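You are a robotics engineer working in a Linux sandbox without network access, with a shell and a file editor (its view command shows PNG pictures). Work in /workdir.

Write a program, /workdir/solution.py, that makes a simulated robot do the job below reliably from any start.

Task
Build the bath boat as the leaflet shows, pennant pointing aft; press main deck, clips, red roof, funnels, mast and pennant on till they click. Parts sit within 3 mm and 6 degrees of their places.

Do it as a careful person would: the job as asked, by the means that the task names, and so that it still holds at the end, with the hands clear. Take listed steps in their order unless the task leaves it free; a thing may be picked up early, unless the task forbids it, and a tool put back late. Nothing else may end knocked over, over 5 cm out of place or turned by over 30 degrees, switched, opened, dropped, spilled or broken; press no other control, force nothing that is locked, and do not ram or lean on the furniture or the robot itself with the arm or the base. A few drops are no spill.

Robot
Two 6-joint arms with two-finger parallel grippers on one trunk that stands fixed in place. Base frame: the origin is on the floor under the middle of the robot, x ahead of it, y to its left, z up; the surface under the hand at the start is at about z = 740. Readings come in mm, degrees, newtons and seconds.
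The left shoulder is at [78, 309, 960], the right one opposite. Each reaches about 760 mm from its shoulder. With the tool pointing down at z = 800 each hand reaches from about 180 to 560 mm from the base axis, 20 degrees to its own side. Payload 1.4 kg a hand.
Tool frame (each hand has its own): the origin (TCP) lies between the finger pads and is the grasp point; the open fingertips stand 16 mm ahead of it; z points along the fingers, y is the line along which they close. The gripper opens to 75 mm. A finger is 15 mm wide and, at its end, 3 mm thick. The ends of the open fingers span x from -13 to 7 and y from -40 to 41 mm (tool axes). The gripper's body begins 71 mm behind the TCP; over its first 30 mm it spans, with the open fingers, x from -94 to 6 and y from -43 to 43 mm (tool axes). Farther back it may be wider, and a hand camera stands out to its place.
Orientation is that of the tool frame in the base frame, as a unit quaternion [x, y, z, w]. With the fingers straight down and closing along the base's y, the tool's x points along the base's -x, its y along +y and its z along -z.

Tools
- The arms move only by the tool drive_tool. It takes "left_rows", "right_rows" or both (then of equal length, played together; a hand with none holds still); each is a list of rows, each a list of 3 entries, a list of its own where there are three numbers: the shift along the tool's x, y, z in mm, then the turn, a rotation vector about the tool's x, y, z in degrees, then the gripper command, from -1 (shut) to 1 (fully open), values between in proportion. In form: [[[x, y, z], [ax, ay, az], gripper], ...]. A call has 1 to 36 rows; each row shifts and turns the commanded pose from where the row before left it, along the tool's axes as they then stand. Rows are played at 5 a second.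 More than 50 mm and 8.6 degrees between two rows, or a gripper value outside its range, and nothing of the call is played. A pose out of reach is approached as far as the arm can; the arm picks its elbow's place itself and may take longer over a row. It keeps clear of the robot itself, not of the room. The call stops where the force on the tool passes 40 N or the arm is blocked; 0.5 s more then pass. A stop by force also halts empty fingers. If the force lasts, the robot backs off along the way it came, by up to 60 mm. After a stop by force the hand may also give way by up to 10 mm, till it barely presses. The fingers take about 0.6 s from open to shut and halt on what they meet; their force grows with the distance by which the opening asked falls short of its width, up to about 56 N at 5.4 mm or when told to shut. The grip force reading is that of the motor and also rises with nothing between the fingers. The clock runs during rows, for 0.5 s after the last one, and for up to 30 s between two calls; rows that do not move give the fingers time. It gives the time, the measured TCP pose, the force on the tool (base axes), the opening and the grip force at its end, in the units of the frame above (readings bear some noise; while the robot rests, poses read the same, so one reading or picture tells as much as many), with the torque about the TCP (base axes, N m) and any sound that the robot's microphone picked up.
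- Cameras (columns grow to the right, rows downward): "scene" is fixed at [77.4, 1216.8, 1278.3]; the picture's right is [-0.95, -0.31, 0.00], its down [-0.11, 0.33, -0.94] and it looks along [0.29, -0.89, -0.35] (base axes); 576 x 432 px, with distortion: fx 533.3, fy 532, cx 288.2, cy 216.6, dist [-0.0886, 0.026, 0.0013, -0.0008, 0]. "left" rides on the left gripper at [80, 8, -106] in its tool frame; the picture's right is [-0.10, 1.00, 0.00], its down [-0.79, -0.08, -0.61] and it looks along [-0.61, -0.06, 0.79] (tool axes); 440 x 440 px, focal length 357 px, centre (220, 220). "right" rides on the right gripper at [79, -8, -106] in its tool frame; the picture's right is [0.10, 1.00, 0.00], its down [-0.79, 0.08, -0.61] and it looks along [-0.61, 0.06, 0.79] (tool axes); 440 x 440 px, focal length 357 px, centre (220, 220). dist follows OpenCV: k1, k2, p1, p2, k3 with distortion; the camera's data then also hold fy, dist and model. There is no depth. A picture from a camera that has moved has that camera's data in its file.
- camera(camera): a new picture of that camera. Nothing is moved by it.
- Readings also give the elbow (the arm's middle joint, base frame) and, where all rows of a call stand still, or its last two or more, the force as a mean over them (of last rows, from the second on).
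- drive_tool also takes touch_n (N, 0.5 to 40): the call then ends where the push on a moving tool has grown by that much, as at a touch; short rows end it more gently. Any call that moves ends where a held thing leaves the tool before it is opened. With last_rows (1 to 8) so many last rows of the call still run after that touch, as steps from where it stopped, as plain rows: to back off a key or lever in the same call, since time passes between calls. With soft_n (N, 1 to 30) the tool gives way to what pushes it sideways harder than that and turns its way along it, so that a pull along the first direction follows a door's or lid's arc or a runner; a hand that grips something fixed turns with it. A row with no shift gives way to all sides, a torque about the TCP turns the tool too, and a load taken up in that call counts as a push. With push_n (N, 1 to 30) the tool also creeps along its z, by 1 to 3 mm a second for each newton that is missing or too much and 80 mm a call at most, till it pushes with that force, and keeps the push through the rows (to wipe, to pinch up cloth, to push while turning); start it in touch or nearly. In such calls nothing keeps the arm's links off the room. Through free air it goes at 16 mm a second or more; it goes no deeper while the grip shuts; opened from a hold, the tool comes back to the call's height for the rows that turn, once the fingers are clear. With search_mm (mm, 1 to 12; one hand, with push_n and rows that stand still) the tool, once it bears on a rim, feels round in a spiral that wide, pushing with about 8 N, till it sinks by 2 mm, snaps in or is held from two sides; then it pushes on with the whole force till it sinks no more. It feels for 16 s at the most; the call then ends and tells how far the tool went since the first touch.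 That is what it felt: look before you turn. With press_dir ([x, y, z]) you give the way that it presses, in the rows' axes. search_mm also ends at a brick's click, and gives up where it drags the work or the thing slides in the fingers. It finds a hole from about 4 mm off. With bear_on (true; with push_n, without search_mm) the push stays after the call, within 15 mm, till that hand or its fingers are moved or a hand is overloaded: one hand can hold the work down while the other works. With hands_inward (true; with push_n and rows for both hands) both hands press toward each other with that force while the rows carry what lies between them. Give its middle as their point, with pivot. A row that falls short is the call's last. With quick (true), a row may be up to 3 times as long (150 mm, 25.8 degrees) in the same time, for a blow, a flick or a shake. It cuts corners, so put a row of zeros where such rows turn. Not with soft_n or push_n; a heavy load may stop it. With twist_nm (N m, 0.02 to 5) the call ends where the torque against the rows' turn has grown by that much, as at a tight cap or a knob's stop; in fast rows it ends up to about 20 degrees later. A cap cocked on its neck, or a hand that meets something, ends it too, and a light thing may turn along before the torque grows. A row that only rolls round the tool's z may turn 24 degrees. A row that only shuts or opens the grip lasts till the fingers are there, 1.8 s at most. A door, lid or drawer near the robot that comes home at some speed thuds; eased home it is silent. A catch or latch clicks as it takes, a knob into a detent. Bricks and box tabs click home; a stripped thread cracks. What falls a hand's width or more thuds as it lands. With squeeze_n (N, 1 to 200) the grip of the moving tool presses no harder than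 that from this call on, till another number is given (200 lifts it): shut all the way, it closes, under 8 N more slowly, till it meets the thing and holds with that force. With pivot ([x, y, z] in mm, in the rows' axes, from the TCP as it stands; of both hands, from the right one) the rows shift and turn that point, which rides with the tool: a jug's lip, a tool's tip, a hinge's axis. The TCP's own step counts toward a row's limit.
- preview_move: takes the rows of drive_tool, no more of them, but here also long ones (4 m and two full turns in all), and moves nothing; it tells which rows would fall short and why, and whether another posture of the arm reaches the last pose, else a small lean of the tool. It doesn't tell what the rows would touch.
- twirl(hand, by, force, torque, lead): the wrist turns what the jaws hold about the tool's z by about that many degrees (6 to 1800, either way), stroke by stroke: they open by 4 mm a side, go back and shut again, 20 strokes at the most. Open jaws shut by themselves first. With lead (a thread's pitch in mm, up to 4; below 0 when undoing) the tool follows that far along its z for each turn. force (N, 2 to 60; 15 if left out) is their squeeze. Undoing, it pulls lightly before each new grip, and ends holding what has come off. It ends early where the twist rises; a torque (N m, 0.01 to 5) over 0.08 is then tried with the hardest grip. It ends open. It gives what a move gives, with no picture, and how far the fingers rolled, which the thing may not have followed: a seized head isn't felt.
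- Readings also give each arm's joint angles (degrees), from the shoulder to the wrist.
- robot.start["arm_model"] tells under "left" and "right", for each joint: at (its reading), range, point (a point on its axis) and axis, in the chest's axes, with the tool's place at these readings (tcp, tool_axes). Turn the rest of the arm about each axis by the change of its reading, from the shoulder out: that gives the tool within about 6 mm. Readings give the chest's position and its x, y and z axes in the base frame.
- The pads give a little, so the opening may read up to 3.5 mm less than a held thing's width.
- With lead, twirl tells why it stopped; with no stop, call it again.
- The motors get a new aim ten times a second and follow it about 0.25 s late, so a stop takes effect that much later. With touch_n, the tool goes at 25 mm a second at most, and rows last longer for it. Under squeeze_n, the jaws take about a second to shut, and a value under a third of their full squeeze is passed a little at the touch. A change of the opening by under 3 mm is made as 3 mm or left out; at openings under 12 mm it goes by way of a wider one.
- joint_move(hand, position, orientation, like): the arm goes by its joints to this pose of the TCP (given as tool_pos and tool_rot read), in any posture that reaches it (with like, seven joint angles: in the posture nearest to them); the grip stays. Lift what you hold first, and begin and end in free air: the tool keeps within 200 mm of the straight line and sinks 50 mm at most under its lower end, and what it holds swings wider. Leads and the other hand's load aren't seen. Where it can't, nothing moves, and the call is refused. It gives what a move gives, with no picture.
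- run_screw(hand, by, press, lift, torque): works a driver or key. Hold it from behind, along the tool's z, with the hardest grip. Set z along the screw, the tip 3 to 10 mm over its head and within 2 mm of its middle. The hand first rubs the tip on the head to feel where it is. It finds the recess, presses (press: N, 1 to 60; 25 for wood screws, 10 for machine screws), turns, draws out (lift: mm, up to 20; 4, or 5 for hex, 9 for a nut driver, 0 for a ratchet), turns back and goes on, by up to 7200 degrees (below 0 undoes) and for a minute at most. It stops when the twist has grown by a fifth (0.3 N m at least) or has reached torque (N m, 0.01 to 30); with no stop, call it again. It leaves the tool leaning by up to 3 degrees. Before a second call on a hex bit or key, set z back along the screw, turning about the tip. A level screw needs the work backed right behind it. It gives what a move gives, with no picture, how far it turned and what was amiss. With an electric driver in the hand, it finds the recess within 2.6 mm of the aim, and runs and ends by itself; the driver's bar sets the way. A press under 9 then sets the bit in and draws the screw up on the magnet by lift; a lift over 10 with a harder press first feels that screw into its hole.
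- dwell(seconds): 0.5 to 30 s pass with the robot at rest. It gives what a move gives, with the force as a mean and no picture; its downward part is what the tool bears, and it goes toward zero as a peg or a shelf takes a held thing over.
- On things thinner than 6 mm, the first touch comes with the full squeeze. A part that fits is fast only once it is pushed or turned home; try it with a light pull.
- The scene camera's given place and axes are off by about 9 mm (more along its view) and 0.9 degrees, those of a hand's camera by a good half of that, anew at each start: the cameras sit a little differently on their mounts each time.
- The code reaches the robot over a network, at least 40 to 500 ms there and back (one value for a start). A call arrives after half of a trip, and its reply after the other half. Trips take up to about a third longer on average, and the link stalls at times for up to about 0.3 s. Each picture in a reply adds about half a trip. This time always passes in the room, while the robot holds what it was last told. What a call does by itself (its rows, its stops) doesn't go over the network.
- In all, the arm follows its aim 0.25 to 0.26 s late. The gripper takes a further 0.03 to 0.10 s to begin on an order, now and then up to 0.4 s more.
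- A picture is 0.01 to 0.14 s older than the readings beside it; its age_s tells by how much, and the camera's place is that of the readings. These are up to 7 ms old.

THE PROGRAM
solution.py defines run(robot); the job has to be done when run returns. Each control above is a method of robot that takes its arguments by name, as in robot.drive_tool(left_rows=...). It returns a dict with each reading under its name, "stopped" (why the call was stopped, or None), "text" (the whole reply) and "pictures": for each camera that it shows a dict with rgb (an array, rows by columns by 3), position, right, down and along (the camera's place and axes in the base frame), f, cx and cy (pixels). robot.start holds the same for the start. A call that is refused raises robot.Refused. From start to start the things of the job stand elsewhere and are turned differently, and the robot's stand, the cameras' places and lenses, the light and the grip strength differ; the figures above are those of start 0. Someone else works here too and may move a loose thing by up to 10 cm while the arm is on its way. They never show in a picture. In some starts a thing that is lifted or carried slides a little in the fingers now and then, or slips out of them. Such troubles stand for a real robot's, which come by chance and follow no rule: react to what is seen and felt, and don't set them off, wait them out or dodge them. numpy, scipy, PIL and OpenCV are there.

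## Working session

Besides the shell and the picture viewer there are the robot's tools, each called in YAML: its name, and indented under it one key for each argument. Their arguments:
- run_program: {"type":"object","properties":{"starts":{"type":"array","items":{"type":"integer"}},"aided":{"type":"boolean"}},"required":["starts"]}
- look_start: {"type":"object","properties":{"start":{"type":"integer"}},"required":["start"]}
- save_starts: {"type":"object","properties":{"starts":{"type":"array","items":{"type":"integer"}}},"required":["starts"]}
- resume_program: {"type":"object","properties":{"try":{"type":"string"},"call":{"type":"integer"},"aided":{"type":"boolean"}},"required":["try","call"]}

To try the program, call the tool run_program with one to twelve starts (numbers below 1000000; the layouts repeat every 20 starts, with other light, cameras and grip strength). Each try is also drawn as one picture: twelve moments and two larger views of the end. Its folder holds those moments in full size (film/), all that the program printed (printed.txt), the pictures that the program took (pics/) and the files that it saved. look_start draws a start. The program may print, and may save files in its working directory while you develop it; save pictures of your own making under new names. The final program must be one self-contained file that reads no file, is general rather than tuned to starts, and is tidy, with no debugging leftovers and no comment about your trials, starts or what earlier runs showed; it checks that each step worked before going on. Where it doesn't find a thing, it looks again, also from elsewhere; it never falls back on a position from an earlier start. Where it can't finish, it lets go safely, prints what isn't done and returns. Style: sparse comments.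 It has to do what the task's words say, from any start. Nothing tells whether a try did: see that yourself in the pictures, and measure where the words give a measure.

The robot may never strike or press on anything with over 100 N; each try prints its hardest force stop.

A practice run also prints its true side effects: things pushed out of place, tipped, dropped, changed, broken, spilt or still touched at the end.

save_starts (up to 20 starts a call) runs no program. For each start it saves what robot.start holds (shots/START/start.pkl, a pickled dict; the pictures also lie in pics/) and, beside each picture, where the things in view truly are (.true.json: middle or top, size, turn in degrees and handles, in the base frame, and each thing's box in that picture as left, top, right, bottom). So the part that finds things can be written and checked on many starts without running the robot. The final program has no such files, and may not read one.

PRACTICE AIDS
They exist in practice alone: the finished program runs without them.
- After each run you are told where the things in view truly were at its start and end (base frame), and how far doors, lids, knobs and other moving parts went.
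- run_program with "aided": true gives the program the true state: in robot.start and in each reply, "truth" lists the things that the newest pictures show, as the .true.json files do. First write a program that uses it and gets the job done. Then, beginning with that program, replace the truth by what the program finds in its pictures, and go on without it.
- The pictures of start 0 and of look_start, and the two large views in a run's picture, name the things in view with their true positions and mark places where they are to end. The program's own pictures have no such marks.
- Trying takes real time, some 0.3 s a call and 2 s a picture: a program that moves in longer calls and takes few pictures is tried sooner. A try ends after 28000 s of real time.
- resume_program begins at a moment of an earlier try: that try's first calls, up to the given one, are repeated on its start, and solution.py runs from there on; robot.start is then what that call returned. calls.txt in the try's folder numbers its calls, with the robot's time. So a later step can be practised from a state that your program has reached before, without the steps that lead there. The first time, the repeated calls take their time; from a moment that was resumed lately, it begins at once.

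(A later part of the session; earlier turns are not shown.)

View /tmp/m.png

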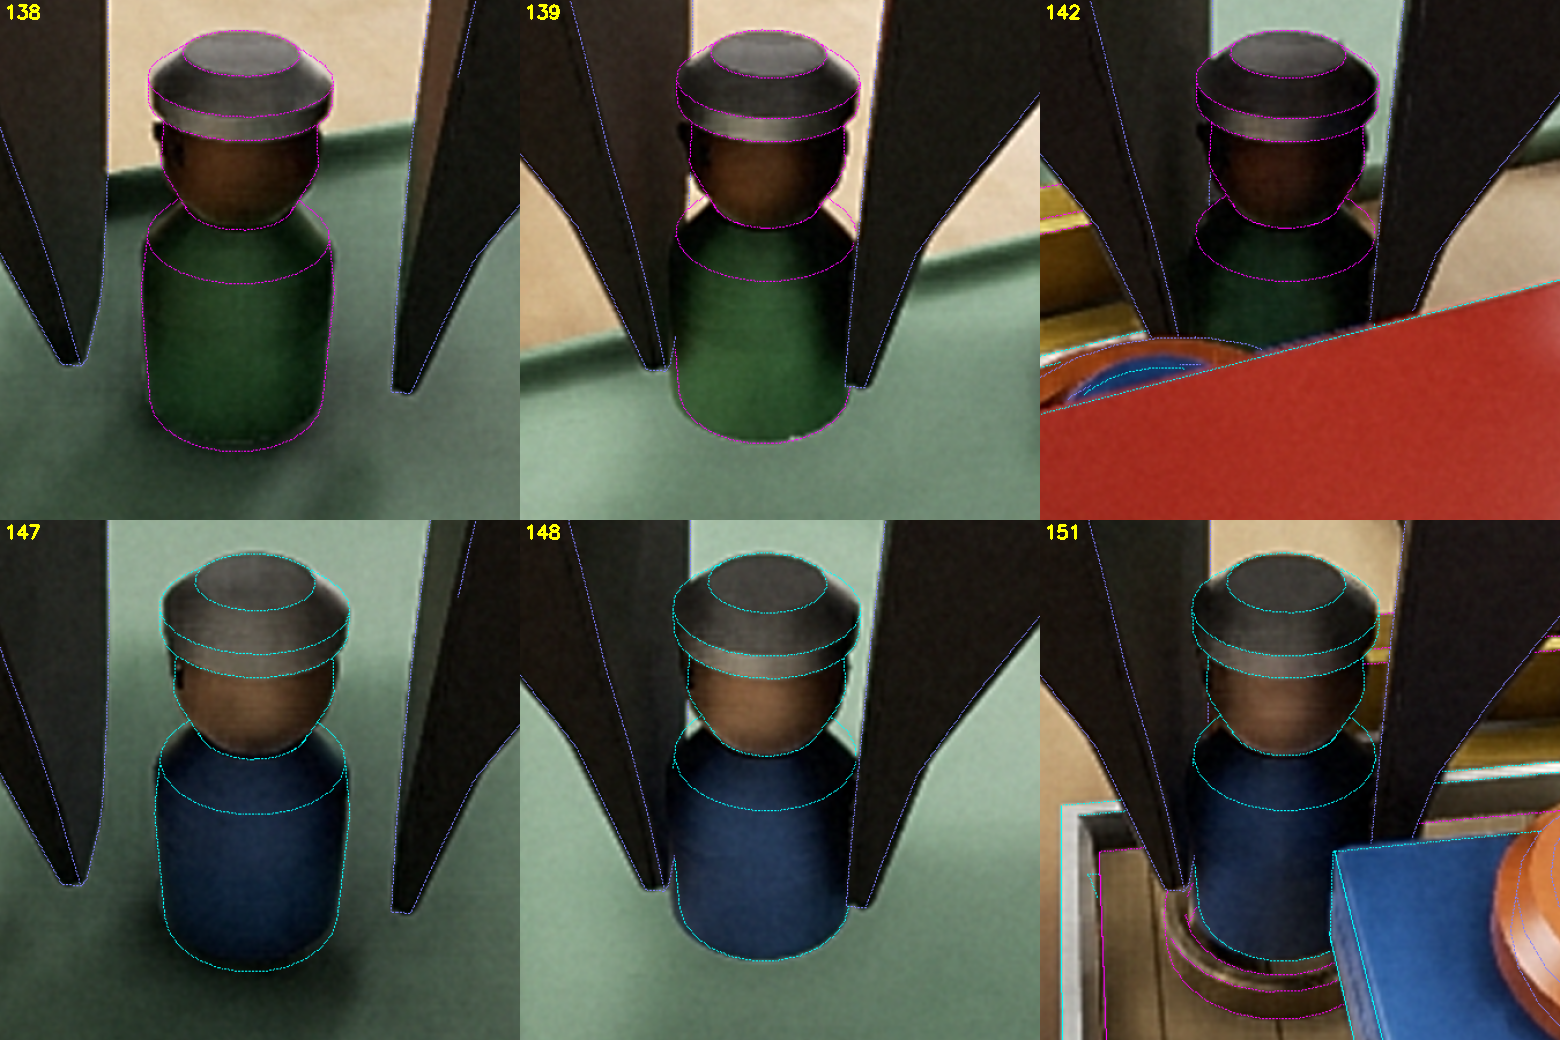

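```bash
cd /workdir; wc -l src/*.py; ls dev; ls runs | tail -20
```

```text
# Notes (dev only)
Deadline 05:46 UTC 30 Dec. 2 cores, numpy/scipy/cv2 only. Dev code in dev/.
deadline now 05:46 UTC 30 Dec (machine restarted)
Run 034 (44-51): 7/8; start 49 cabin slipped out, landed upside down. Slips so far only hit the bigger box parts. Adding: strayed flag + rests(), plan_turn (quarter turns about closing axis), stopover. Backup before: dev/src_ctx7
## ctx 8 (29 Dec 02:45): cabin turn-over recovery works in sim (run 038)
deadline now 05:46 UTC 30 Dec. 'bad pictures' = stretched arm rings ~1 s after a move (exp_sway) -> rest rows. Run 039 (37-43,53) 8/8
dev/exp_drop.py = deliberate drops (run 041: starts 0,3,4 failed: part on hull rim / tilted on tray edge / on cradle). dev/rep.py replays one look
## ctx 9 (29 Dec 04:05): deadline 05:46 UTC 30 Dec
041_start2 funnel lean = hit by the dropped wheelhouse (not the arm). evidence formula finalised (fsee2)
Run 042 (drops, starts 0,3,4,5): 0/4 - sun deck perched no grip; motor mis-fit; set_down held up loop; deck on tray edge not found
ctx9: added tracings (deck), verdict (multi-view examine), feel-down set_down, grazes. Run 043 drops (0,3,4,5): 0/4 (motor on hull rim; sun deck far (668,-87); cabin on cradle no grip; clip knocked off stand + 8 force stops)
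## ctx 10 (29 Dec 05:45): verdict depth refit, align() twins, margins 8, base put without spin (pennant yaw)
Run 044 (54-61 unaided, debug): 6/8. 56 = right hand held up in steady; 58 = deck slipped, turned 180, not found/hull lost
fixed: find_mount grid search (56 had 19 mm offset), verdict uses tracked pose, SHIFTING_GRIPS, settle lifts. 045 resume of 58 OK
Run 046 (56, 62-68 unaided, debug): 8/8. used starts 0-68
   104 src/geo.py
   567 src/job.py
    58 src/kin.py
   181 src/parts.py
   230 src/plan.py
   287 src/vis.py
   584 src/world.py
  2011 total
berth.py
cover.py
creep.py
crop.py
dbg.py
e_side.py
ed.py
exp
exp_drop.py
exp_fallen.py
exp_slip.py
exp_sway.py
exp_tamp.py
fc.py
fs.py
fsee.py
fsee2.py
fset.py
fv.py
hook.py
lm.py
mk.py
mkexp.sh
mont.py
old
p.py
plan_all.py
q.sh
r1.py
refine.py
rep.py
src_ctx10a
src_ctx10b
src_ctx4
src_ctx5
src_ctx7
src_ctx8
src_ctx9a
t1.py
t10.py
t11.py
t1_0.pkl
t2.py
t5.py
t6.py
t7.py
t8.py
t9.py
tc.py
td.py
te.py
tg.py
tm.py
tmount.py
tr.py
ts.py
turn.py
v.py
z.py
043_start3
043_start4
043_start5
044_start54
044_start55
044_start56
044_start57
044_start58
044_start59
044_start60
044_start61
045_start58
046_start56
046_start62
046_start63
046_start64
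046_start65
046_start66
046_start67
046_start68
```

```bash
cd /workdir; cat src/plan.py
```

```text
from world import *


PALM = np.array([[-94, -65, -200], [10, 65, -54]])
LENS = np.array([[-22, -22, -28], [22, 22, 4]])
SPARE_ROOM = ((490, 120), (490, 50), (490, -20), (540, 50), (300, 390), (300, -300))


def raised(T, by):
    return pose(p=(0, 0, by)) @ T


def facing(heading, pitch):
    return rot('z', heading) @ rot('y', -pitch) @ DOWN


def box_gap(points, low, high):
    return np.maximum(np.subtract(low, points), np.subtract(points, high)).max(1)


def lowest(hand, T, opening=75, load=None):
    """Height of the lowest point of the gripper at pose T, and of its load."""
    corners = np.array([[5.1, 3, 16], [-2.7, 3, 16], [8, 4, 13], [-98, 24, -48], [10, 24, -54]]) + [0, opening / 2, 0]
    lens = apply(hand.mount, list(product(*LENS.T)))
    carried = [apply(load.local, load.shape.V)] if load else []
    return apply(T, np.vstack([corners, corners * [1, -1, 1], lens, *carried]))[:, 2].min()


def clearance(hand, T, points, opening, closed, floor):
    """Least distance to the points and to the floor, as the fingers at pose T close from one opening to another.

    What is far from the fingertips is known less well and counts as nearer."""
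    bottom = lowest(hand, T, opening)
    p = apply(inv(T), points[(points[:, 2] > bottom - 30) & (np.abs(points - T[:3, 3]).max(1) < 180)])
    x, y, z = p[:, 0], np.abs(p[:, 1]), p[:, 2]
    far, outer = np.interp(z, FINGER[:, 0], FINGER[:, 2]), np.interp(z, FINGER[:, 0], FINGER[:, 4])
    slant = np.interp(z, (-46, -30), (0.4, 0.74))
    fingers = np.max([z - 16, x - 8.5, (far - x) * slant, closed / 2 - y, (y - opening / 2 - outer) * 0.95], 0)
    gaps = np.min([fingers, box_gap(p, *PALM), box_gap(apply(inv(hand.mount), p), *LENS)], 0)
    return np.min(gaps - np.clip(0.07 * (norm(p - FINGERTIP) - 40), 0, 4), initial=bottom - floor)


def floor_under(shape, T):
    return np.clip(apply(T, shape.V)[:, 2].min(), TABLE, TRAY)


def ceiling(world, way):
    """A height above all that stands near a way or might have been pushed onto it."""
    tops, spots = [TRAY + (50 if all(thing.trust for thing in world.things) else 90)], np.array(way)[:, :2, 3]
    for thing in world.known():
        if not isinstance(thing.parent, Hand) and norm(spots - thing.centre[:2]).min() < 170 + thing.shape.radius:
            tops.append(apply(thing.pose, thing.shape.V)[:, 2].max())
    return max(tops) + 12


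def margin(hand, T):
    return posture(hand.side, hand.reading_for(T))[2]


def bearing(side, point):
    x, y = np.subtract(point[:2], BASES[side][:2])
    return np.degrees(np.arctan2(y, x))


def sweep(side, start, end):
    """Poses from one to the other, on an arc about the arm's base and without a turn past the wrist's stop."""
    base = BASES[side]

    def polar(T):
        x, y, z = T[:3, 3] - base
        heading = bearing(side, T[:3, 3])
        R = rot('z', -heading) @ T[:3, :3] @ DOWN
        lean = Rotation.from_matrix(R @ rot('z', -yaw_of(R))).as_rotvec(degrees=True)
        return np.r_[np.hypot(x, y), z, heading, yaw_of(R), lean]

    def cartesian(q):
        R = Rotation.from_rotvec(q[4:], degrees=True).as_matrix() @ rot('z', q[3]) @ DOWN
        return at(*base, q[2]) @ pose(R, (q[0], 0, q[1]))

    a, b = polar(start), polar(end)
    n = int(max(norm(start[:3, 3] - end[:3, 3]) / 30, norm((b - a)[3:]) / 12)) + 1
    return [cartesian(a + (b - a) * k / n) for k in range(1, n + 1)]


def above(hand, T, height, load=None):
    """The pose, raised till hand and load are above a height and leaned about the fingertips as the arm needs."""
    tip, best = apply(T, FINGERTIP), (-np.inf, T)
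    heading = rot('z', bearing(hand.side, tip))
    for lean in (0, 4, -4, 8, -8, 14, -14, 20, 28, 36, 45):
        R = heading @ rot('y', -lean) @ heading.T
        leaned = pose(R, tip - R @ tip) @ T
        leaned = raised(leaned, max(height - lowest(hand, leaned, hand.opening if load else 75, load), 0))
        best = max(best, (margin(hand, leaned), leaned), key=lambda option: option[0])
        if best[0] > 9:
            break
    return best[1]


def route(world, hand, goal, load=None):
    """Straight up, over everything, and down to the goal."""
    way = [hand.pose, *sweep(hand.side, hand.pose, goal)]
    height = ceiling(world, way)
    path = [above(hand, T, height, load) for T in way]
    climb = [above(hand, raised(hand.pose, 30), TABLE, load)] if path[0][2, 3] > hand.pose[2, 3] + 40 else []
    return [*climb, *path, goal] if path[-1][2, 3] > goal[2, 3] + 3 else [*climb, *path[:-1], goal]


def viewpoint(world, hand, spot, distance, turn=0):
    """A pose from which a spot shows just below the fingers, or None."""
    for farther, pitch in product((0, 30, 60, 90), range(10, 50, 5)):
        R = facing(bearing(hand.side, spot) + turn, pitch)
        T = pose(R, spot - R @ apply(hand.mount, (distance + farther) * unit(np.array([0, -0.32, 1]))))
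        if margin(hand, T) > 10 and lowest(hand, T) > ceiling(world, [T]):
            return T
    return None


def next_try(sight, lags):
    """Where to feel for a seat next.

    A picture is least sure along the line of sight. A part that stopped lower than its seat's rim is
    taken to be that much nearer on this line; the tries spiral round the place that follows from it."""
    if not lags:
        return np.zeros(3)
    along, k = unit(sight * [1, 1, 0]), len(lags) - 1
    middle = np.clip(np.median(lags) * norm(sight[:2]) / abs(sight[2]), -2.5, 2.5) * (0.6 if k else 1)
    u, v, _ = np.sqrt(k) * rot('z', 137.5 * k + 42.5)[0]
    return (middle + 0.85 * u) * along + 0.5 * v * np.cross(UP, along)


def free_spots(world, thing):
    """The places on the bare table where a part would have the most room, the best first."""
    points = world.obstacles([thing])[::5, :2]
    spots = [np.array([x, y, TABLE]) for x, y in SPARE_ROOM]
    rooms = [min(norm(points - spot[:2]).min() - thing.shape.radius, 45) for spot in spots]
    return [spot for spot, room in zip(spots, rooms) if room > max(rooms) - 15]


class Grasp:
    """A hand's hold on a part, and the pose to which it can carry it."""

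    def __init__(self, hand, hold, width, goal, cost, spin=0):
        self.hand, self.hold, self.width, self.goal, self.cost, self.spin = hand, hold, width, goal, cost, spin
        self.opening, self.reading, self.stopover = min(width + 14, 75) if width else 0, 0.0, False

    def resembles(self, other):
        return self.hand is other.hand and norm(untwist(inv(self.hold) @ other.hold)) < 12


def cheapest(world, thing, grasps, failed=(), pressing=False):
    """The best of the grasps that has room both where the thing is and where it is to go."""
    others = world.obstacles([thing]), world.obstacles([t for t in world.known() if t.rests_on(thing)])
    best = None
    for grasp in sorted(grasps, key=lambda grasp: grasp.cost):
        if best and grasp.cost > best.cost:
            break
        hand, places = grasp.hand, (thing.pose, grasp.goal)
        if any(margin(hand, raised(T @ grasp.hold, by)) < 8 for T in places for by in (0, 45)):
            continue
        if pressing and margin(hand, straining(hand.side, grasp.goal @ grasp.hold, grasp.goal[:3, 3], 30)) < 2:
            grasp.cost += 3
        gap = min(clearance(hand, raised(T @ grasp.hold, by), points, grasp.opening, grasp.width - 3,
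                            floor_under(thing.shape, T)) + 5 * (by > 0)
                  for T, points in zip(places, others) for by in (0, 20))
        grasp.cost += 0.6 * max(6 - gap, 0) + 2 * sum(map(grasp.resembles, failed))
        if gap > 0.5 and (best is None or grasp.cost < best.cost):
            best = grasp
    return best


def grasps_to(goal, hands, thing, grips, spins=(0,), pressing=False):
    """Ways within reach to hold an upright thing and bring it to a goal, which may be turned by one of the spins."""
    for rank, (point, width, headings) in enumerate(grips):
        for heading, pitch, hand in product(headings, range(-5, 50, 5), hands):
            R = facing(heading, pitch)
            hold = pose(R, point - R @ (FINGERTIP if width else FINGER_END))
            room = posture(hand.side, thing.pose @ hold)[2]
            for spin in spins if room > 0 else ():
                T = goal @ at(yaw=spin) @ hold
                least = min(room, posture(hand.side, T)[2])
                if least > 0:
                    cost = min(rank, 1) + 3 * (rank > 2) + abs(pitch - 8) / 15 + 75 / (least + 4)
                    cost += 5 * bool(spin) + abs(spin) / 60 + 6 * (headings is AROUND and thing.kind in SYMMETRY)
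                    cost += pressing * 4 * np.abs(give(hand.side, T, goal[:3, 3])[3:]).sum()
                    yield Grasp(hand, hold, width, goal @ at(yaw=spin), cost, spin)


def turns_left(kind, down):
    """How many quarter turns between the fingers bring a part from this side onto its foot."""
    side = np.abs(down).argmax()
    if side == 2:
        return 2 * (down[2] > 0)
    return 1 if any(axis == 1 - side for *_, axis in TURNING_GRIPS.get(kind, ())) else 2


def turning_holds(thing):
    """Holds from above on a tumbled part, with width and cost; the closing line should be one worth turning about."""
    kind, down = thing.kind, -thing.pose[2, :3]
    for point, width, axis in TURNING_GRIPS.get(kind, ()):
        frame = (rot('z', 90), np.eye(3), rot('x', 90))[axis]
        futile = min(turns_left(kind, sign * np.cross(frame[:, 1], down)) for sign in (1, -1)) >= turns_left(kind, down)
        for heading, pitch, depth in product(ACROSS, range(0, 360, 5), (4, 1)):
            R = frame @ facing(heading, pitch)
            if abs(down[axis]) < 0.5 and R[:, 2] @ down > 0.55:
                yield pose(R, point - R @ (FINGERTIP - depth * UP)), width, 10 * futile - depth / 3


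def grasps_to_turn(spots, hands, thing):
    """Ways to turn a tumbled part about the line along which the fingers close, and let it down on the table.

    One that lies too awkwardly for this is first laid down unturned, with that line toward the arm."""
    shape, down, floor = thing.shape, -thing.pose[2, :3], floor_under(thing.shape, thing.pose)
    body = apply(thing.pose, shape.skin[::3])
    for (hold, width, awkward), hand in product(turning_holds(thing), hands):
        T = thing.pose @ hold
        room = posture(hand.side, T)[2]
        if room < 8 or clearance(hand, T, body, width + 14, width + 3, floor) < 0.5:
            continue
        for pitch in range(-55, 80, 5):
            downs = [hold[:3, :3] @ -facing(0, pitch + error)[2] for error in (0, -5, 5)]
            sides = [shape.falls_on(d) for d in downs]
            left, fall = max(turns_left(thing.kind, side) for side in sides), np.degrees(norm(sides[0] - downs[0]))
            gains = fall < 35 and left < turns_left(thing.kind, down)
            elsewhere = [spot for spot in spots if norm(spot - thing.centre) > 60 and norm(downs[0] - down) < 0.05]
            cost = 20 * left + fall / 3 + awkward + 3 * abs(T[2, 0] - 0.2) + abs(pitch) / 30
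            for spot, turn in product(spots if gains else elsewhere, (90, -90, 70, -70)):
                goal = shape.laid(facing(bearing(hand.side, spot) + turn, pitch) @ hold[:3, :3].T, spot)
                least = min(room, posture(hand.side, goal @ hold)[2])
                if least > 8 and lowest(hand, goal @ hold, width + 14) > TABLE + 1:
                    yield Grasp(hand, hold, width, goal, cost + 2 * (abs(turn) < 90) + 75 / (least + 4))
```

```bash
cd /workdir; cat src/parts.py
```

```text
from vis import *

TABLE, TRAY = 740.0, 744.6
LYING = pose(rot('x', 90))


def boat_outline(*starboard):
    half = np.array(starboard, float) * [1, -1]
    return np.vstack([half, half[::-1] * [1, -1]])


def inset(outline, by):
    n = unit(np.roll(outline, -1, 0) - outline)[:, ::-1] * [-1, 1]
    m = np.roll(n, 1, 0)
    return outline + by * (n + m) / (1 + (n * m).sum(1))[:, None]


def hull_shape():
    rim = boat_outline((-99.9, 55), (53.9, 55), (99, 44), (129, 25), (141, 8))
    walls = [(5.9, 0), (0, 33.8), (0, 44), (2.4, 44), (2.4, 33), (2.8, 32.5), (8.2, 5)]
    solids = [loft([level(inset(rim, by), z) for by, z in walls], ['red'] + ['white'] * 3 + ['red'] * 3)]
    for x, length, width in ((-53.8, 55.2, 43.2), (33, 71, 37.5)):
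        solids.append(loft([level(rectangle(length - by, width - by, x), z)
                            for by, z in ((0, 5), (0, 11.8), (5.4, 11.8), (5.4, 5))], 'red', closed=True))
    for y in (40, -40):
        for aft, fore, top in ((-141.8, -132.8, 41.7), (-132.8, -123, 25.5), (-123, -99.9, 41.7)):
            solids.append(box(fore - aft, 10, 16.3, top, 'red', (aft + fore) / 2, y))
    return Shape(*solids)


def deck_shape():
    edge = boat_outline((-116.8, 50.8), (32.9, 50.8), (76.8, 40.1), (105.4, 21.9), (116.1, 6.7))
    rings = [lathe([(14.4, 4.3), (14.4, 9.2), (11.8, 9.2), (11.8, 4.3)], 'tan', x, y, closed=True)
             for x, y in ((-98.2, 28.4), (-98.2, -28.4), (65, 0))]
    pegs = [lathe([(r, 4.3), (r, top)], 'tan', x, y, sides=16)
            for x, y, r, top in ((33, 28, 4.8, 15.4), (33, -28, 4.8, 15.4), (98, 0, 3.3, 14.5))]
    return Shape(loft([level(edge, 0), level(edge, 4.3)], 'tan'),
                 box(68.2, 41.2, 4.3, 19.7, 'tan', -32, bevel=1.3), *rings, *pegs)


def wheel_shape():
    return Shape(*[lathe([(21.9, z), (21.9, z + 3.2)], 'yellow', place=LYING, sides=32) for z in (-33, 29.8)],
                 *[box(3, 41.8, -29.8, 29.8, 'yellow', place=LYING @ at(yaw=a)) for a in (0, 60, 120)],
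                 lathe([(4, -46.8), (4, 46.8)], 'steel', place=LYING, sides=12))


def sailor_shape(colour):
    return Shape(lathe([(10.5, 0), (11.1, 16.3), (10.2, 23), (6, 27.1)], colour),
                 lathe([(6, 27.1), (8.5, 32.3), (7.9, 39.5)], 'skin'),
                 lathe([(9.6, 39.5), (9.6, 42.1), (6, 44.8)], 'white'))


def house_shape(length, width, height, sill, lintel, side_panes, end_panes):
    """Panes are given as their width and the places of their middles."""
    return Shape(hood(length, width, height, 3.3, height - 3.3, 'white', bevel=0.5),
                 *[box(side_panes[0], 1, sill, lintel, 'glass', x, s * (width / 2 - 0.4))
                   for x in side_panes[1] for s in (1, -1)],
                 *[box(1, end_panes[0], sill, lintel, 'glass', s * (length / 2 - 0.4), y)
                   for y in end_panes[1] for s in (1, -1)])


def stack(colour, *steps):
    bottoms = [0] + [top for _, top in steps]
    return [lathe([(r, z), (r, top)], colour) for (r, top), z in zip(steps, bottoms)]


SHAPES = {
    'hull': hull_shape(),
    'deck': deck_shape(),
    'wheel': wheel_shape(),
    'motor': Shape(box(48, 36, 0, 22.6, 'green', bevel=3), lathe([(11.5, 22.6), (11.5, 23.4)], 'white')),
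    'ballast': Shape(box(61.4, 30.1, 0, 19.7, 'steel', bevel=1.5)),
    'clip': Shape(box(25.4, 11.9, 7.3, 17, 'black', bevel=1.2), box(7.8, 9.4, 0, 7.3, 'black')),
    'cabin': house_shape(76.6, 48.7, 30.9, 9.4, 22.6, (9.9, np.arange(-2, 3) * 13.75), (14.4, (-10.2, 10.2))),
    'sun deck': Shape(hood(83.4, 55.6, 12.2, 3, 6.2, 'blue', bevel=1),
                      box(27, 27, 12.2, 21.5, 'blue', 20.2, bevel=0.6), lathe([(6.7, 12.2), (6.7, 24.3)], 'blue', -21.8)),
    'life ring': Shape(lathe([(13.8, 0), (16.3, 2.5), (16.3, 6.7), (13.8, 9.2), (10.2, 9.2), (7.7, 6.7),
                              (7.7, 2.5), (10.2, 0)], 'orange', closed=True)),
    'wheelhouse': house_shape(35.5, 35.5, 27, 9.2, 18.3, *[(9.8, (-6.9, 6.9))] * 2),
    'roof': Shape(hood(42.3, 42.3, 12, 3, 6.2, 'red', bevel=0.5)),
    'orange sailor': sailor_shape('orange'),
    'green sailor': sailor_shape('green'),
    'blue sailor': sailor_shape('blue'),
    'mast': Shape(*stack('brown', (7.8, 12.4), (5.8, 69.8), (3.2, 82.4))),
    'funnel': Shape(lathe([(10, 0), (10, 36), (10, 46), (10, 56)], ['yellow', 'red', 'yellow', 'yellow']),
                    lathe([(5.5, 56), (5.5, 65.4)], 'yellow')),
    'pennant': Shape(lathe([(7, 0), (7, 18.1), (5.1, 20.3)], 'pink'),
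                     loft([level([[-6, 2.5], [-6, 19.2], [-33, 11.3]], z) for z in (-1.5, 1.5)], 'pink', place=LYING)),
    'crown': Shape(lathe([(12.3, 0), (12.3, 13.4), (6, 13.4), (6, 0)], 'black', closed=True)),
}

CRADLE = Shape(*[box(24, 12, -30, 12, 'tray', 0, y) for y in (40, -40)])

# Turns about the upright axis that leave a part looking the same; the parts not listed are round.
SYMMETRY = {'hull': 360, 'deck': 360, 'sun deck': 360, 'pennant': 360, 'wheelhouse': 90, 'roof': 90,
            'wheel': 180, 'motor': 180, 'ballast': 180, 'clip': 180, 'cabin': 180}
LOOSE_ON_TOP = ('life ring', 'orange sailor', 'green sailor', 'blue sailor', 'crown')
SHOULDERED = ('deck', 'mast')  # held just above a shoulder, so that sliding fingers still press
STAND_HEIGHT = {'hull': TABLE, 'wheel': 774.4, 'clip': 747.0}

# The leaflet's steps: name, kind, what carries it, its place there, how deep it engages, whether it clicks.
Step = namedtuple('Step', 'name kind base place depth clicks')
STEPS = [Step(*step) for step in (
    ('motor', 'motor', 'hull', (-53.8, 0, 5), 7, False),
    ('ballast', 'ballast', 'hull', (33, 0, 5), 7, False),
    ('deck', 'deck', 'hull', (20.8, 0, 34.8), 9, True),
    ('wheel', 'wheel', 'hull', (-127.9, 0, 29.6), 17, False),
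    ('port clip', 'clip', 'hull', (-127.9, 40, 34.5), 8.5, True),
    ('starboard clip', 'clip', 'hull', (-127.9, -40, 34.5), 8.5, True),
    ('cabin', 'cabin', 'deck', (-32, 0, 4.3), 16, False),
    ('sun deck', 'sun deck', 'cabin', (0, 0, 24.8), 6.2, False),
    ('life ring', 'life ring', 'sun deck', (-21.8, 0, 12.2), 12, False),
    ('wheelhouse', 'wheelhouse', 'sun deck', (20.2, 0, 12.2), 9.5, False),
    ('roof', 'roof', 'wheelhouse', (0, 0, 20.8), 6.2, True),
    ('orange sailor', 'orange sailor', 'deck', (65, 0, 4.3), 4.9, False),
    ('green sailor', 'green sailor', 'deck', (-98.2, 28.4, 4.3), 4.9, False),
    ('blue sailor', 'blue sailor', 'deck', (-98.2, -28.4, 4.3), 4.9, False),
    ('mast', 'mast', 'deck', (98, 0, 4.3), 10, True),
    ('port funnel', 'funnel', 'deck', (33, 28, 4.3), 11, True),
    ('starboard funnel', 'funnel', 'deck', (33, -28, 4.3), 11, True),
    ('pennant', 'pennant', 'mast', (0, 0, 69.8), 12.5, True),
    ('port crown', 'crown', 'port funnel', (0, 0, 56), 9.5, False),
    ('starboard crown', 'crown', 'starboard funnel', (0, 0, 56), 9.5, False),
)]

# Ways to hold a part: where the fingertips go, the width there, and the headings of the hand in the part's frame.
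ALONG, ACROSS, AROUND = (90, -90), (0, 180), tuple(range(-180, 180, 15))
GRIPS = {
    'hull': [((-98.6, 0, 33), 8, ALONG), ((-98.7, 0, 40.3), 2.4, ALONG),
             *[((x, y, 40.3), 2.4, ACROSS) for x in (0, -45) for y in (53.8, -53.8)]],
    'motor': [((0, 0, 10), 47.6, ALONG), ((0, 0, 10), 35.6, ACROSS)],
    'ballast': [((0, 0, 10), 61.4, ALONG), ((0, 0, 10), 30.1, ACROSS)],
    'deck': [((-32, 0, 8), 67.6, ALONG)],
    'wheel': [((0, 0, 10), 3, ALONG)],
    'clip': [((0, y, z), 25.4, ALONG) for z, y in ((10, 0), (10, 3.5), (10, -3.5), (12.5, 5), (12.5, -5))],
    'cabin': [((0, 0, 13), 48.7, ACROSS)],
    'sun deck': [((20, 0, 15), 26.6, ALONG), ((0, 0, 4), 55.3, ACROSS), ((-21.8, 0, 16), 13.4, AROUND)],
    'life ring': [((0, 0, 2.8), 32.6, AROUND)],
    'wheelhouse': [((0, 0, 12), 35.5, ALONG + ACROSS)],
    'roof': [((0, 0, 3.5), 42.3, ALONG + ACROSS)],
    'mast': [((0, 0, z), 11.6, AROUND) for z in (15.5, 32, 48)],
    'funnel': [((0, 0, z), 20, AROUND) for z in (24, 38)],
    'pennant': [((0, 0, 4), 14, (0, 15, -15, 180, 165, -165))],
    'crown': [((0, 0, 3), 24.8, AROUND)],
    **{colour + ' sailor': [((0, 0, 9), 22, AROUND)] for colour in ('orange', 'green', 'blue')},
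}

# Held so, a part hides the boat from the camera and can only be laid down elsewhere.
SHIFTING_GRIPS = {'deck': [((-12, 0, 8), 40.8, ACROSS)]}

# Ways to hold a part that has tumbled: the middle of the grip, its width, and the part's axis along which it closes.
TURNING_GRIPS = {
    'motor': [((0, 0, 11), width, axis) for axis, width in enumerate((47.6, 35.6, 22.6))],
    'ballast': [((0, 0, 10), width, axis) for axis, width in enumerate((61.4, 30.1, 19.7))],
    'wheelhouse': [((0, 0, 13.5), width, axis) for axis, width in enumerate((35.5, 35.5, 27))],
    'roof': [((0, 0, 6), width, axis) for axis, width in enumerate((42.3, 42.3, 12))],
    'clip': [((0, 0, 12), width, axis) for axis, width in enumerate((25.4, 11.9))],
    'cabin': [((0, 0, 15), 48.7, 1), *[((x, y, 15.4), 30.9, 2) for x in (28, -28) for y in (14, -14)]],
    'sun deck': [((20, 0, 19.5), 26.6, 0), *[((x, 0, 6), 55.3, 1) for x in (0, 25, -25)],
                 *[((x, y, 6), 12.2, 2) for x in (34, -34) for y in (21, -21)]],
    'life ring': [((0, 0, 4.6), 32.6, 1)],
    'mast': [((0, 0, 40), 11.6, 1)],
    'funnel': [((0, 0, 32), 20, 1)],
    'pennant': [((0, 0, 9), 14, 1), ((0, 0, 10), 20.3, 2)],
    'crown': [((0, 0, 6.7), 24.8, 1)],
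    **{colour + ' sailor': [((0, 0, 14), 22, 1)] for colour in ('orange', 'green', 'blue')},
}

FINGERTIP, FINGER_END = np.array([0.5, 0.0, 16.0]), np.array([3.2, 0.0, 16.0])
# Sections of a finger in the tool frame: z, near x, far x, inner y, outer y.
FINGER = np.array([[-66, 8.8, -92, 3.0, 22.0], [-53, 8.8, -92, 2.8, 22.0], [-46, 8.8, -68, 2.6, 19.5],
                   [-36, 8.8, -49, 2.0, 15.2], [-24, 8.8, -39.4, 1.5, 10.2], [-12, 8.3, -28.4, 0.7, 6.1],
                   [-2, 8.4, -19.7, 0.1, 4.3], [6, 8.3, -12.7, -0.1, 3.0], [13, 8.0, -5.3, -0.2, 2.0],
                   [16, 5.1, -2.7, 0.1, 1.8]])


def gripper_shape(opening):
    fingers = [loft([level(np.array([[far, inner], [near, inner], [near, outer], [far, outer]])[::s] * [1, s]
                           + [0, s * opening / 2], z) for z, near, far, inner, outer in FINGER], 'finger')
               for s in (1, -1)]
    return Shape(*fingers, box(104, 150, -100, -64, 'finger', -42))
```

```bash
cd /workdir; sed -n 1,290p src/job.py
```

```text
from plan import *

OPEN, SHUT = 1.0, -1.0
BERTH = at(355, 45, TABLE, -90)
SPRING = 0.11  # mm per newton by which an arm yields unseen by its readings
SURVEY = {'right': [(450, -330), (600, -330), (600, -190), (450, -190)],
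          'left': [(450, 430), (600, 420), (600, 290), (450, 290), (520, 80)]}
FARTHER = [(380, -80), (560, -60), (680, -250), (520, -450), (330, -420), (300, -230),
           (620, 120), (680, 350), (540, 540), (340, 500), (310, 300), (380, 120),
           (240, 50), (240, 200), (240, -100), (260, 420), (260, -420)]


class Mishap(Exception):
    pass


def grip_for(opening):
    return float(np.clip(opening / 37.5 - 1, SHUT, OPEN))


def camera_pose(picture):
    axes = np.c_[picture['right'], picture['down'], picture['along']]
    return pose(Rotation.from_matrix(axes).as_matrix(), picture['position'])


def gap_between(A, B):
    """Distance of two poses, with a degree counted as two millimetres."""
    return norm(untwist(inv(A) @ B) * [1, 1, 1, 2, 2, 2])


class Arms:
    """Moving the hands and looking with them."""

    def __init__(self, robot):
        self.robot, self.world = robot, World()
        self.hands = list(self.world.hands.values())
        self.grips = {hand: OPEN for hand in self.hands}
        self.aims, self.clicked, self.steadying, self.grasp = {}, False, None, None
        self.note(robot.start)
        for hand in self.hands:
            hand.mount = hand.given_mount = inv(hand.read) @ camera_pose(robot.start['pictures'][hand.side])

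    def note(self, reply):
        self.reply = reply
        for hand in self.hands:
            R = Rotation.from_quat(reply[hand.side + '_tool_rot']).as_matrix()
            self.world.note(hand, pose(R, reply[hand.side + '_tool_pos']))
            hand.opening = reply[hand.side + '_opening']

    def load(self, hand):
        return next((thing for thing in self.world.things if thing.parent is hand), None)

    def other(self, hand):
        return self.hands[hand is self.hands[0]]

    def call(self, control, **arguments):
        try:
            reply = getattr(self.robot, control)(**arguments)
        except self.robot.Refused as refusal:
            raise Mishap(f'refused: {refusal}')
        heard = reply.get('heard', '')
        if 'snap' in heard or 'pop' in heard:
            self.clicked = heard.rfind('snap') > heard.rfind('pop')
        return reply

    def play(self, hand, aims, grip=None, step=40, rest=0, touching=False):
        """Move through aims in straight lines, then stand still for some rows.

        In free air a move starts from the reading; after a touch it starts from where the arm was aimed."""
        grip = self.grips[hand] = self.grips[hand] if grip is None else grip
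        rows, here = [], self.aims.pop(hand, hand.read)
        for aim in aims:
            move = untwist(inv(here) @ aim)
            n = int(max(norm(move[:3]) / step, norm(move[3:]) / 8)) + 1
            shift = move[:3] / n
            for _ in range(n):
                rows.append([shift.tolist(), (move[3:] / n).tolist(), grip])
                shift = shift @ twist(move / n)[:3, :3]
            here = aim
        calm = 4 * (not touching and gap_between(hand.read, here) > 5 and sways(hand.side, here))
        rows += [[[0, 0, 0], [0, 0, 0], grip]] * max(rest, calm, not rows)
        for k in range(0, len(rows), 36):
            self.note(self.call('drive_tool', **{hand.side + '_rows': rows[k:k + 36]}))
            if self.load(hand) and hand.opening < 0.45 * self.grasp.reading - 0.5:
                self.lose(self.load(hand), 'slipped out of the fingers')
            if self.reply['stopped']:
                return False
        if touching:
            self.aims[hand] = here
        return True

    def drive(self, hand, path=(), *arguments, **options):
        return self.play(hand, [hand.reading_for(T) for T in path], *arguments, **options)

    def lose(self, thing, why):
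        self.world.put(thing, TABLE_TOP, at(*thing.pose[:2, 3], TRAY, yaw_of(thing.pose)), LOOSE)
        thing.trust, thing.placed, thing.fallen, thing.laid_up = 0.0, False, True, np.zeros(3)
        raise Mishap(f'the {thing.kind} {why}')

    def push(self, hand):
        return self.reply.get(hand.side + '_mean force', self.reply[hand.side + '_contact_force'])[2]

    def settle(self, hand, target, point=FINGERTIP, tolerance=0.6):
        """Put right the last millimetres of a move; a hand that meets something stays a little higher, or backs off."""
        lifts = [1.5, 1.5]
        for _ in range(6):
            if self.push(hand) > 6 and lifts:
                target = raised(target, lifts.pop())
                self.drive(hand, [target])
                continue
            miss = apply(target, point) - apply(hand.pose, point)
            if self.push(hand) > 8:
                break
            if norm(untwist(inv(hand.pose) @ target)[3:]) > 1.0:
                self.drive(hand, [target])
            elif norm(miss * [1, 1, 0.4]) > tolerance:
                self.drive(hand, [pose(p=0.7 * miss) @ hand.pose])
            else:
                break
        if self.push(hand) > 8 or gap_between(hand.pose, target) > 8:
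            self.drive(hand, [raised(hand.pose, 30)], step=10)
            raise Mishap(f'the {hand.side} hand is held up')

    def unsteady(self):
        hand, self.steadying = self.steadying, None
        if hand:
            self.drive(hand, [raised(hand.pose, 45)], step=12)

    def travel(self, hand, goal):
        if hand is self.steadying:
            self.unsteady()
        load = self.load(hand)
        for _ in range(3):
            path = route(self.world, hand, goal, load)
            if not load and self.grips[hand] < OPEN and path[0][2, 3] > hand.pose[2, 3] + 20:
                self.drive(hand, path[:2])
                path = route(self.world, hand, goal)
            self.drive(hand, path, None if load else OPEN, 35 if load else 45)
            if gap_between(hand.pose, goal) < 15:
                return
            self.drive(hand, rest=4)
        raise Mishap(f'the {hand.side} arm does not get to its goal')

    def hover(self, hand, T):
        """Go to where the hand is above a pose, and above all that stands round it."""
        self.travel(hand, above(hand, raised(T, 35), ceiling(self.world, [T]), self.load(hand)))

    def park(self, hand):
        spot = np.array([300, 1.25 * BASES[hand.side][1], 930])
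        if norm(hand.pose[:3, 3] - spot) > 25:
            self.travel(hand, pose(facing(0, 5), spot))

    def picture(self, hand):
        picture = self.call('camera', camera=hand.side)['pictures'][hand.side]
        self.world.note(hand, camera_pose(picture) @ inv(hand.given_mount))
        return picture['rgb']

    def look(self, hand, suspects=()):
        """Update the world from a picture; one that lacks expected things is taken again."""
        for _ in range(2):
            view = View(self.world, hand, self.picture(hand))
            view.follow_all(suspects)
            if not any(thing.trust and thing.parent is TABLE_TOP for thing in view.missed):
                break
        view.rate()
        view.search()
        return view

    def calibrate(self, hand):
        """Find the camera's place on the hand, if need be against several backgrounds."""
        fits = []
        for x, y in (300, 1), (320, 0.6), (260, 1.4):
            self.drive(hand, sweep(hand.side, hand.pose, pose(facing(0, -10), (x, y * BASES[hand.side][1], 900))))
            shots = []
            for grip in (SHUT, 0.0, OPEN):
                self.drive(hand, grip=grip, rest=1)
                shots.append((Picture(self.picture(hand)), hand.opening))
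            fits.append(find_mount(hand.given_mount, shots))
            hand.mount, score = max(fits, key=lambda fit: fit[1])
            if score > FIRST_FIT:
                break

    def peer(self, hand, spot, distance=270, turn=0, suspects=()):
        """A view of a spot, if the hand is free and can get one."""
        T = None if self.load(hand) else viewpoint(self.world, hand, np.r_[spot, TRAY][:3], distance, turn)
        if T is None:
            return ()
        self.park(self.other(hand))
        with suppress(Mishap):
            self.travel(hand, T)
        return self.look(hand, suspects)

    def nearest(self, spot):
        return min(self.hands, key=lambda hand: (bool(self.load(hand)), norm(BASES[hand.side][:2] - spot[:2])))

    def find(self, thing):
        """Look for a lost thing round the place where it was last, then over the whole table."""
        x, y = thing.centre[:2]
        near = [(x + dx, y + dy) for dx, dy in ((0, 0), (0, 80), (0, -80), (80, 0), (-80, 0))]
        rest = sorted(SURVEY['left'] + SURVEY['right'] + FARTHER, key=lambda spot: np.hypot(spot[0] - x, spot[1] - y))
        for k, spot in enumerate(near + near[:1] + rest):
            if thing.trust and (not thing.fallen or self.examine(thing)):
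                return
            thing.fallen |= k == len(near) and thing is not self.world.hull
            self.peer(self.nearest(spot), spot)
        raise Mishap(f'the {thing.kind} is not to be seen')

    def examine(self, thing):
        """Settle how a fallen part lies, and whether it is there at all, by pictures from three sides."""
        hand, last, spot, views = self.nearest(thing.centre), thing.pose, thing.centre, []
        for looker, turn in (self.other(hand), 0), *product([hand], (50, -50, 0, 25, -25)):
            self.world.put(thing, TABLE_TOP, last, PERCHED)
            thing.trust = 1.0
            view = len(views) < 3 and self.peer(looker, spot, 210, turn)
            if view:
                view.hand = copy(looker)
                views.append(view)
        evidence, T = verdict(views, thing, spot)
        if evidence < 0.25:
            thing.parent, thing.trust = None, 0.0
            return False
        self.world.put(thing, TABLE_TOP, T, (3, 3, 2, 3, 3, 3))
        thing.fallen, thing.trust = False, 1.0
        return True

    def watch(self, hand, thing, tolerance=18):
        """Look, and make sure that a thing is still where it was."""
        before = thing.pose
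        view = self.look(hand, [thing] * (thing is not self.world.hull))
        if thing not in view and thing.parent is TABLE_TOP:
            thing.trust = 0.0
        if thing not in view or gap_between(before, thing.pose) > tolerance:
            raise Mishap(f'the {thing.kind} is not where it was')
        return view


class Builder(Arms):
    """The steps of the job."""

    def __init__(self, robot):
        super().__init__(robot)
        self.named, self.tried, self.troubles = {'hull': self.world.hull}, [], 0

    def place_for(self, step):
        return self.named[step.base].pose @ at(*step.place)

    def grip(self, thing, grasp):
        hand = grasp.hand

        def tool(lift):
            T = thing.pose @ grasp.hold
            return pose(p=lift * unit(UP - T[:3, 1] * T[2, 1])) @ T

        self.park(self.other(hand))
        self.hover(hand, tool(0))
        if not grasp.stopover:
            self.watch(hand, thing)
        if grasp.stopover or hand.pose[2, 3] > tool(65)[2, 3]:
            self.drive(hand, [tool(45)], grip_for(grasp.opening), step=25)
            self.watch(hand, thing, 10)
        self.drive(hand, [tool(25)], grip_for(grasp.opening), step=20, rest=1)
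        self.drive(hand, [tool(0)], step=12)
        self.look(hand, [thing] * (thing is not self.world.hull))
        if thing.trust and gap_between(hand.pose, tool(0)) < 12:
            self.settle(hand, tool(0), tolerance=1.0)
            self.drive(hand, grip=SHUT, rest=4)
        if not -4.5 < hand.opening - grasp.width < 2:
            self.let_go(hand, grasp)
            raise Mishap(f'the fingers missed the {thing.kind}')
        grasp.reading = hand.opening

    def let_go(self, hand, grasp):
        self.drive(hand, grip=grip_for(grasp.opening), rest=3, touching=True)
        self.drive(hand, [raised(hand.pose, 45)], step=15)

    def choose(self, thing, *plans, pressing=False):
        """The best grasp of the first plan that has one."""
        for grasps in plans:
            grasp = cheapest(self.world, thing, grasps, self.tried, pressing)
            if grasp:
                self.tried.append(grasp)
                return grasp
        self.peer(self.nearest(thing.centre), thing.centre, 210, 20 * (-1) ** self.troubles, [thing])
        raise Mishap(f'there is no way to grip the {thing.kind}')

    def berth(self):
        """Draw the hull to where both hands can work on it, unless it is there."""
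        world, hull = self.world, self.world.hull
        self.find(hull)
        off = untwist(inv(BERTH) @ hull.pose)
```

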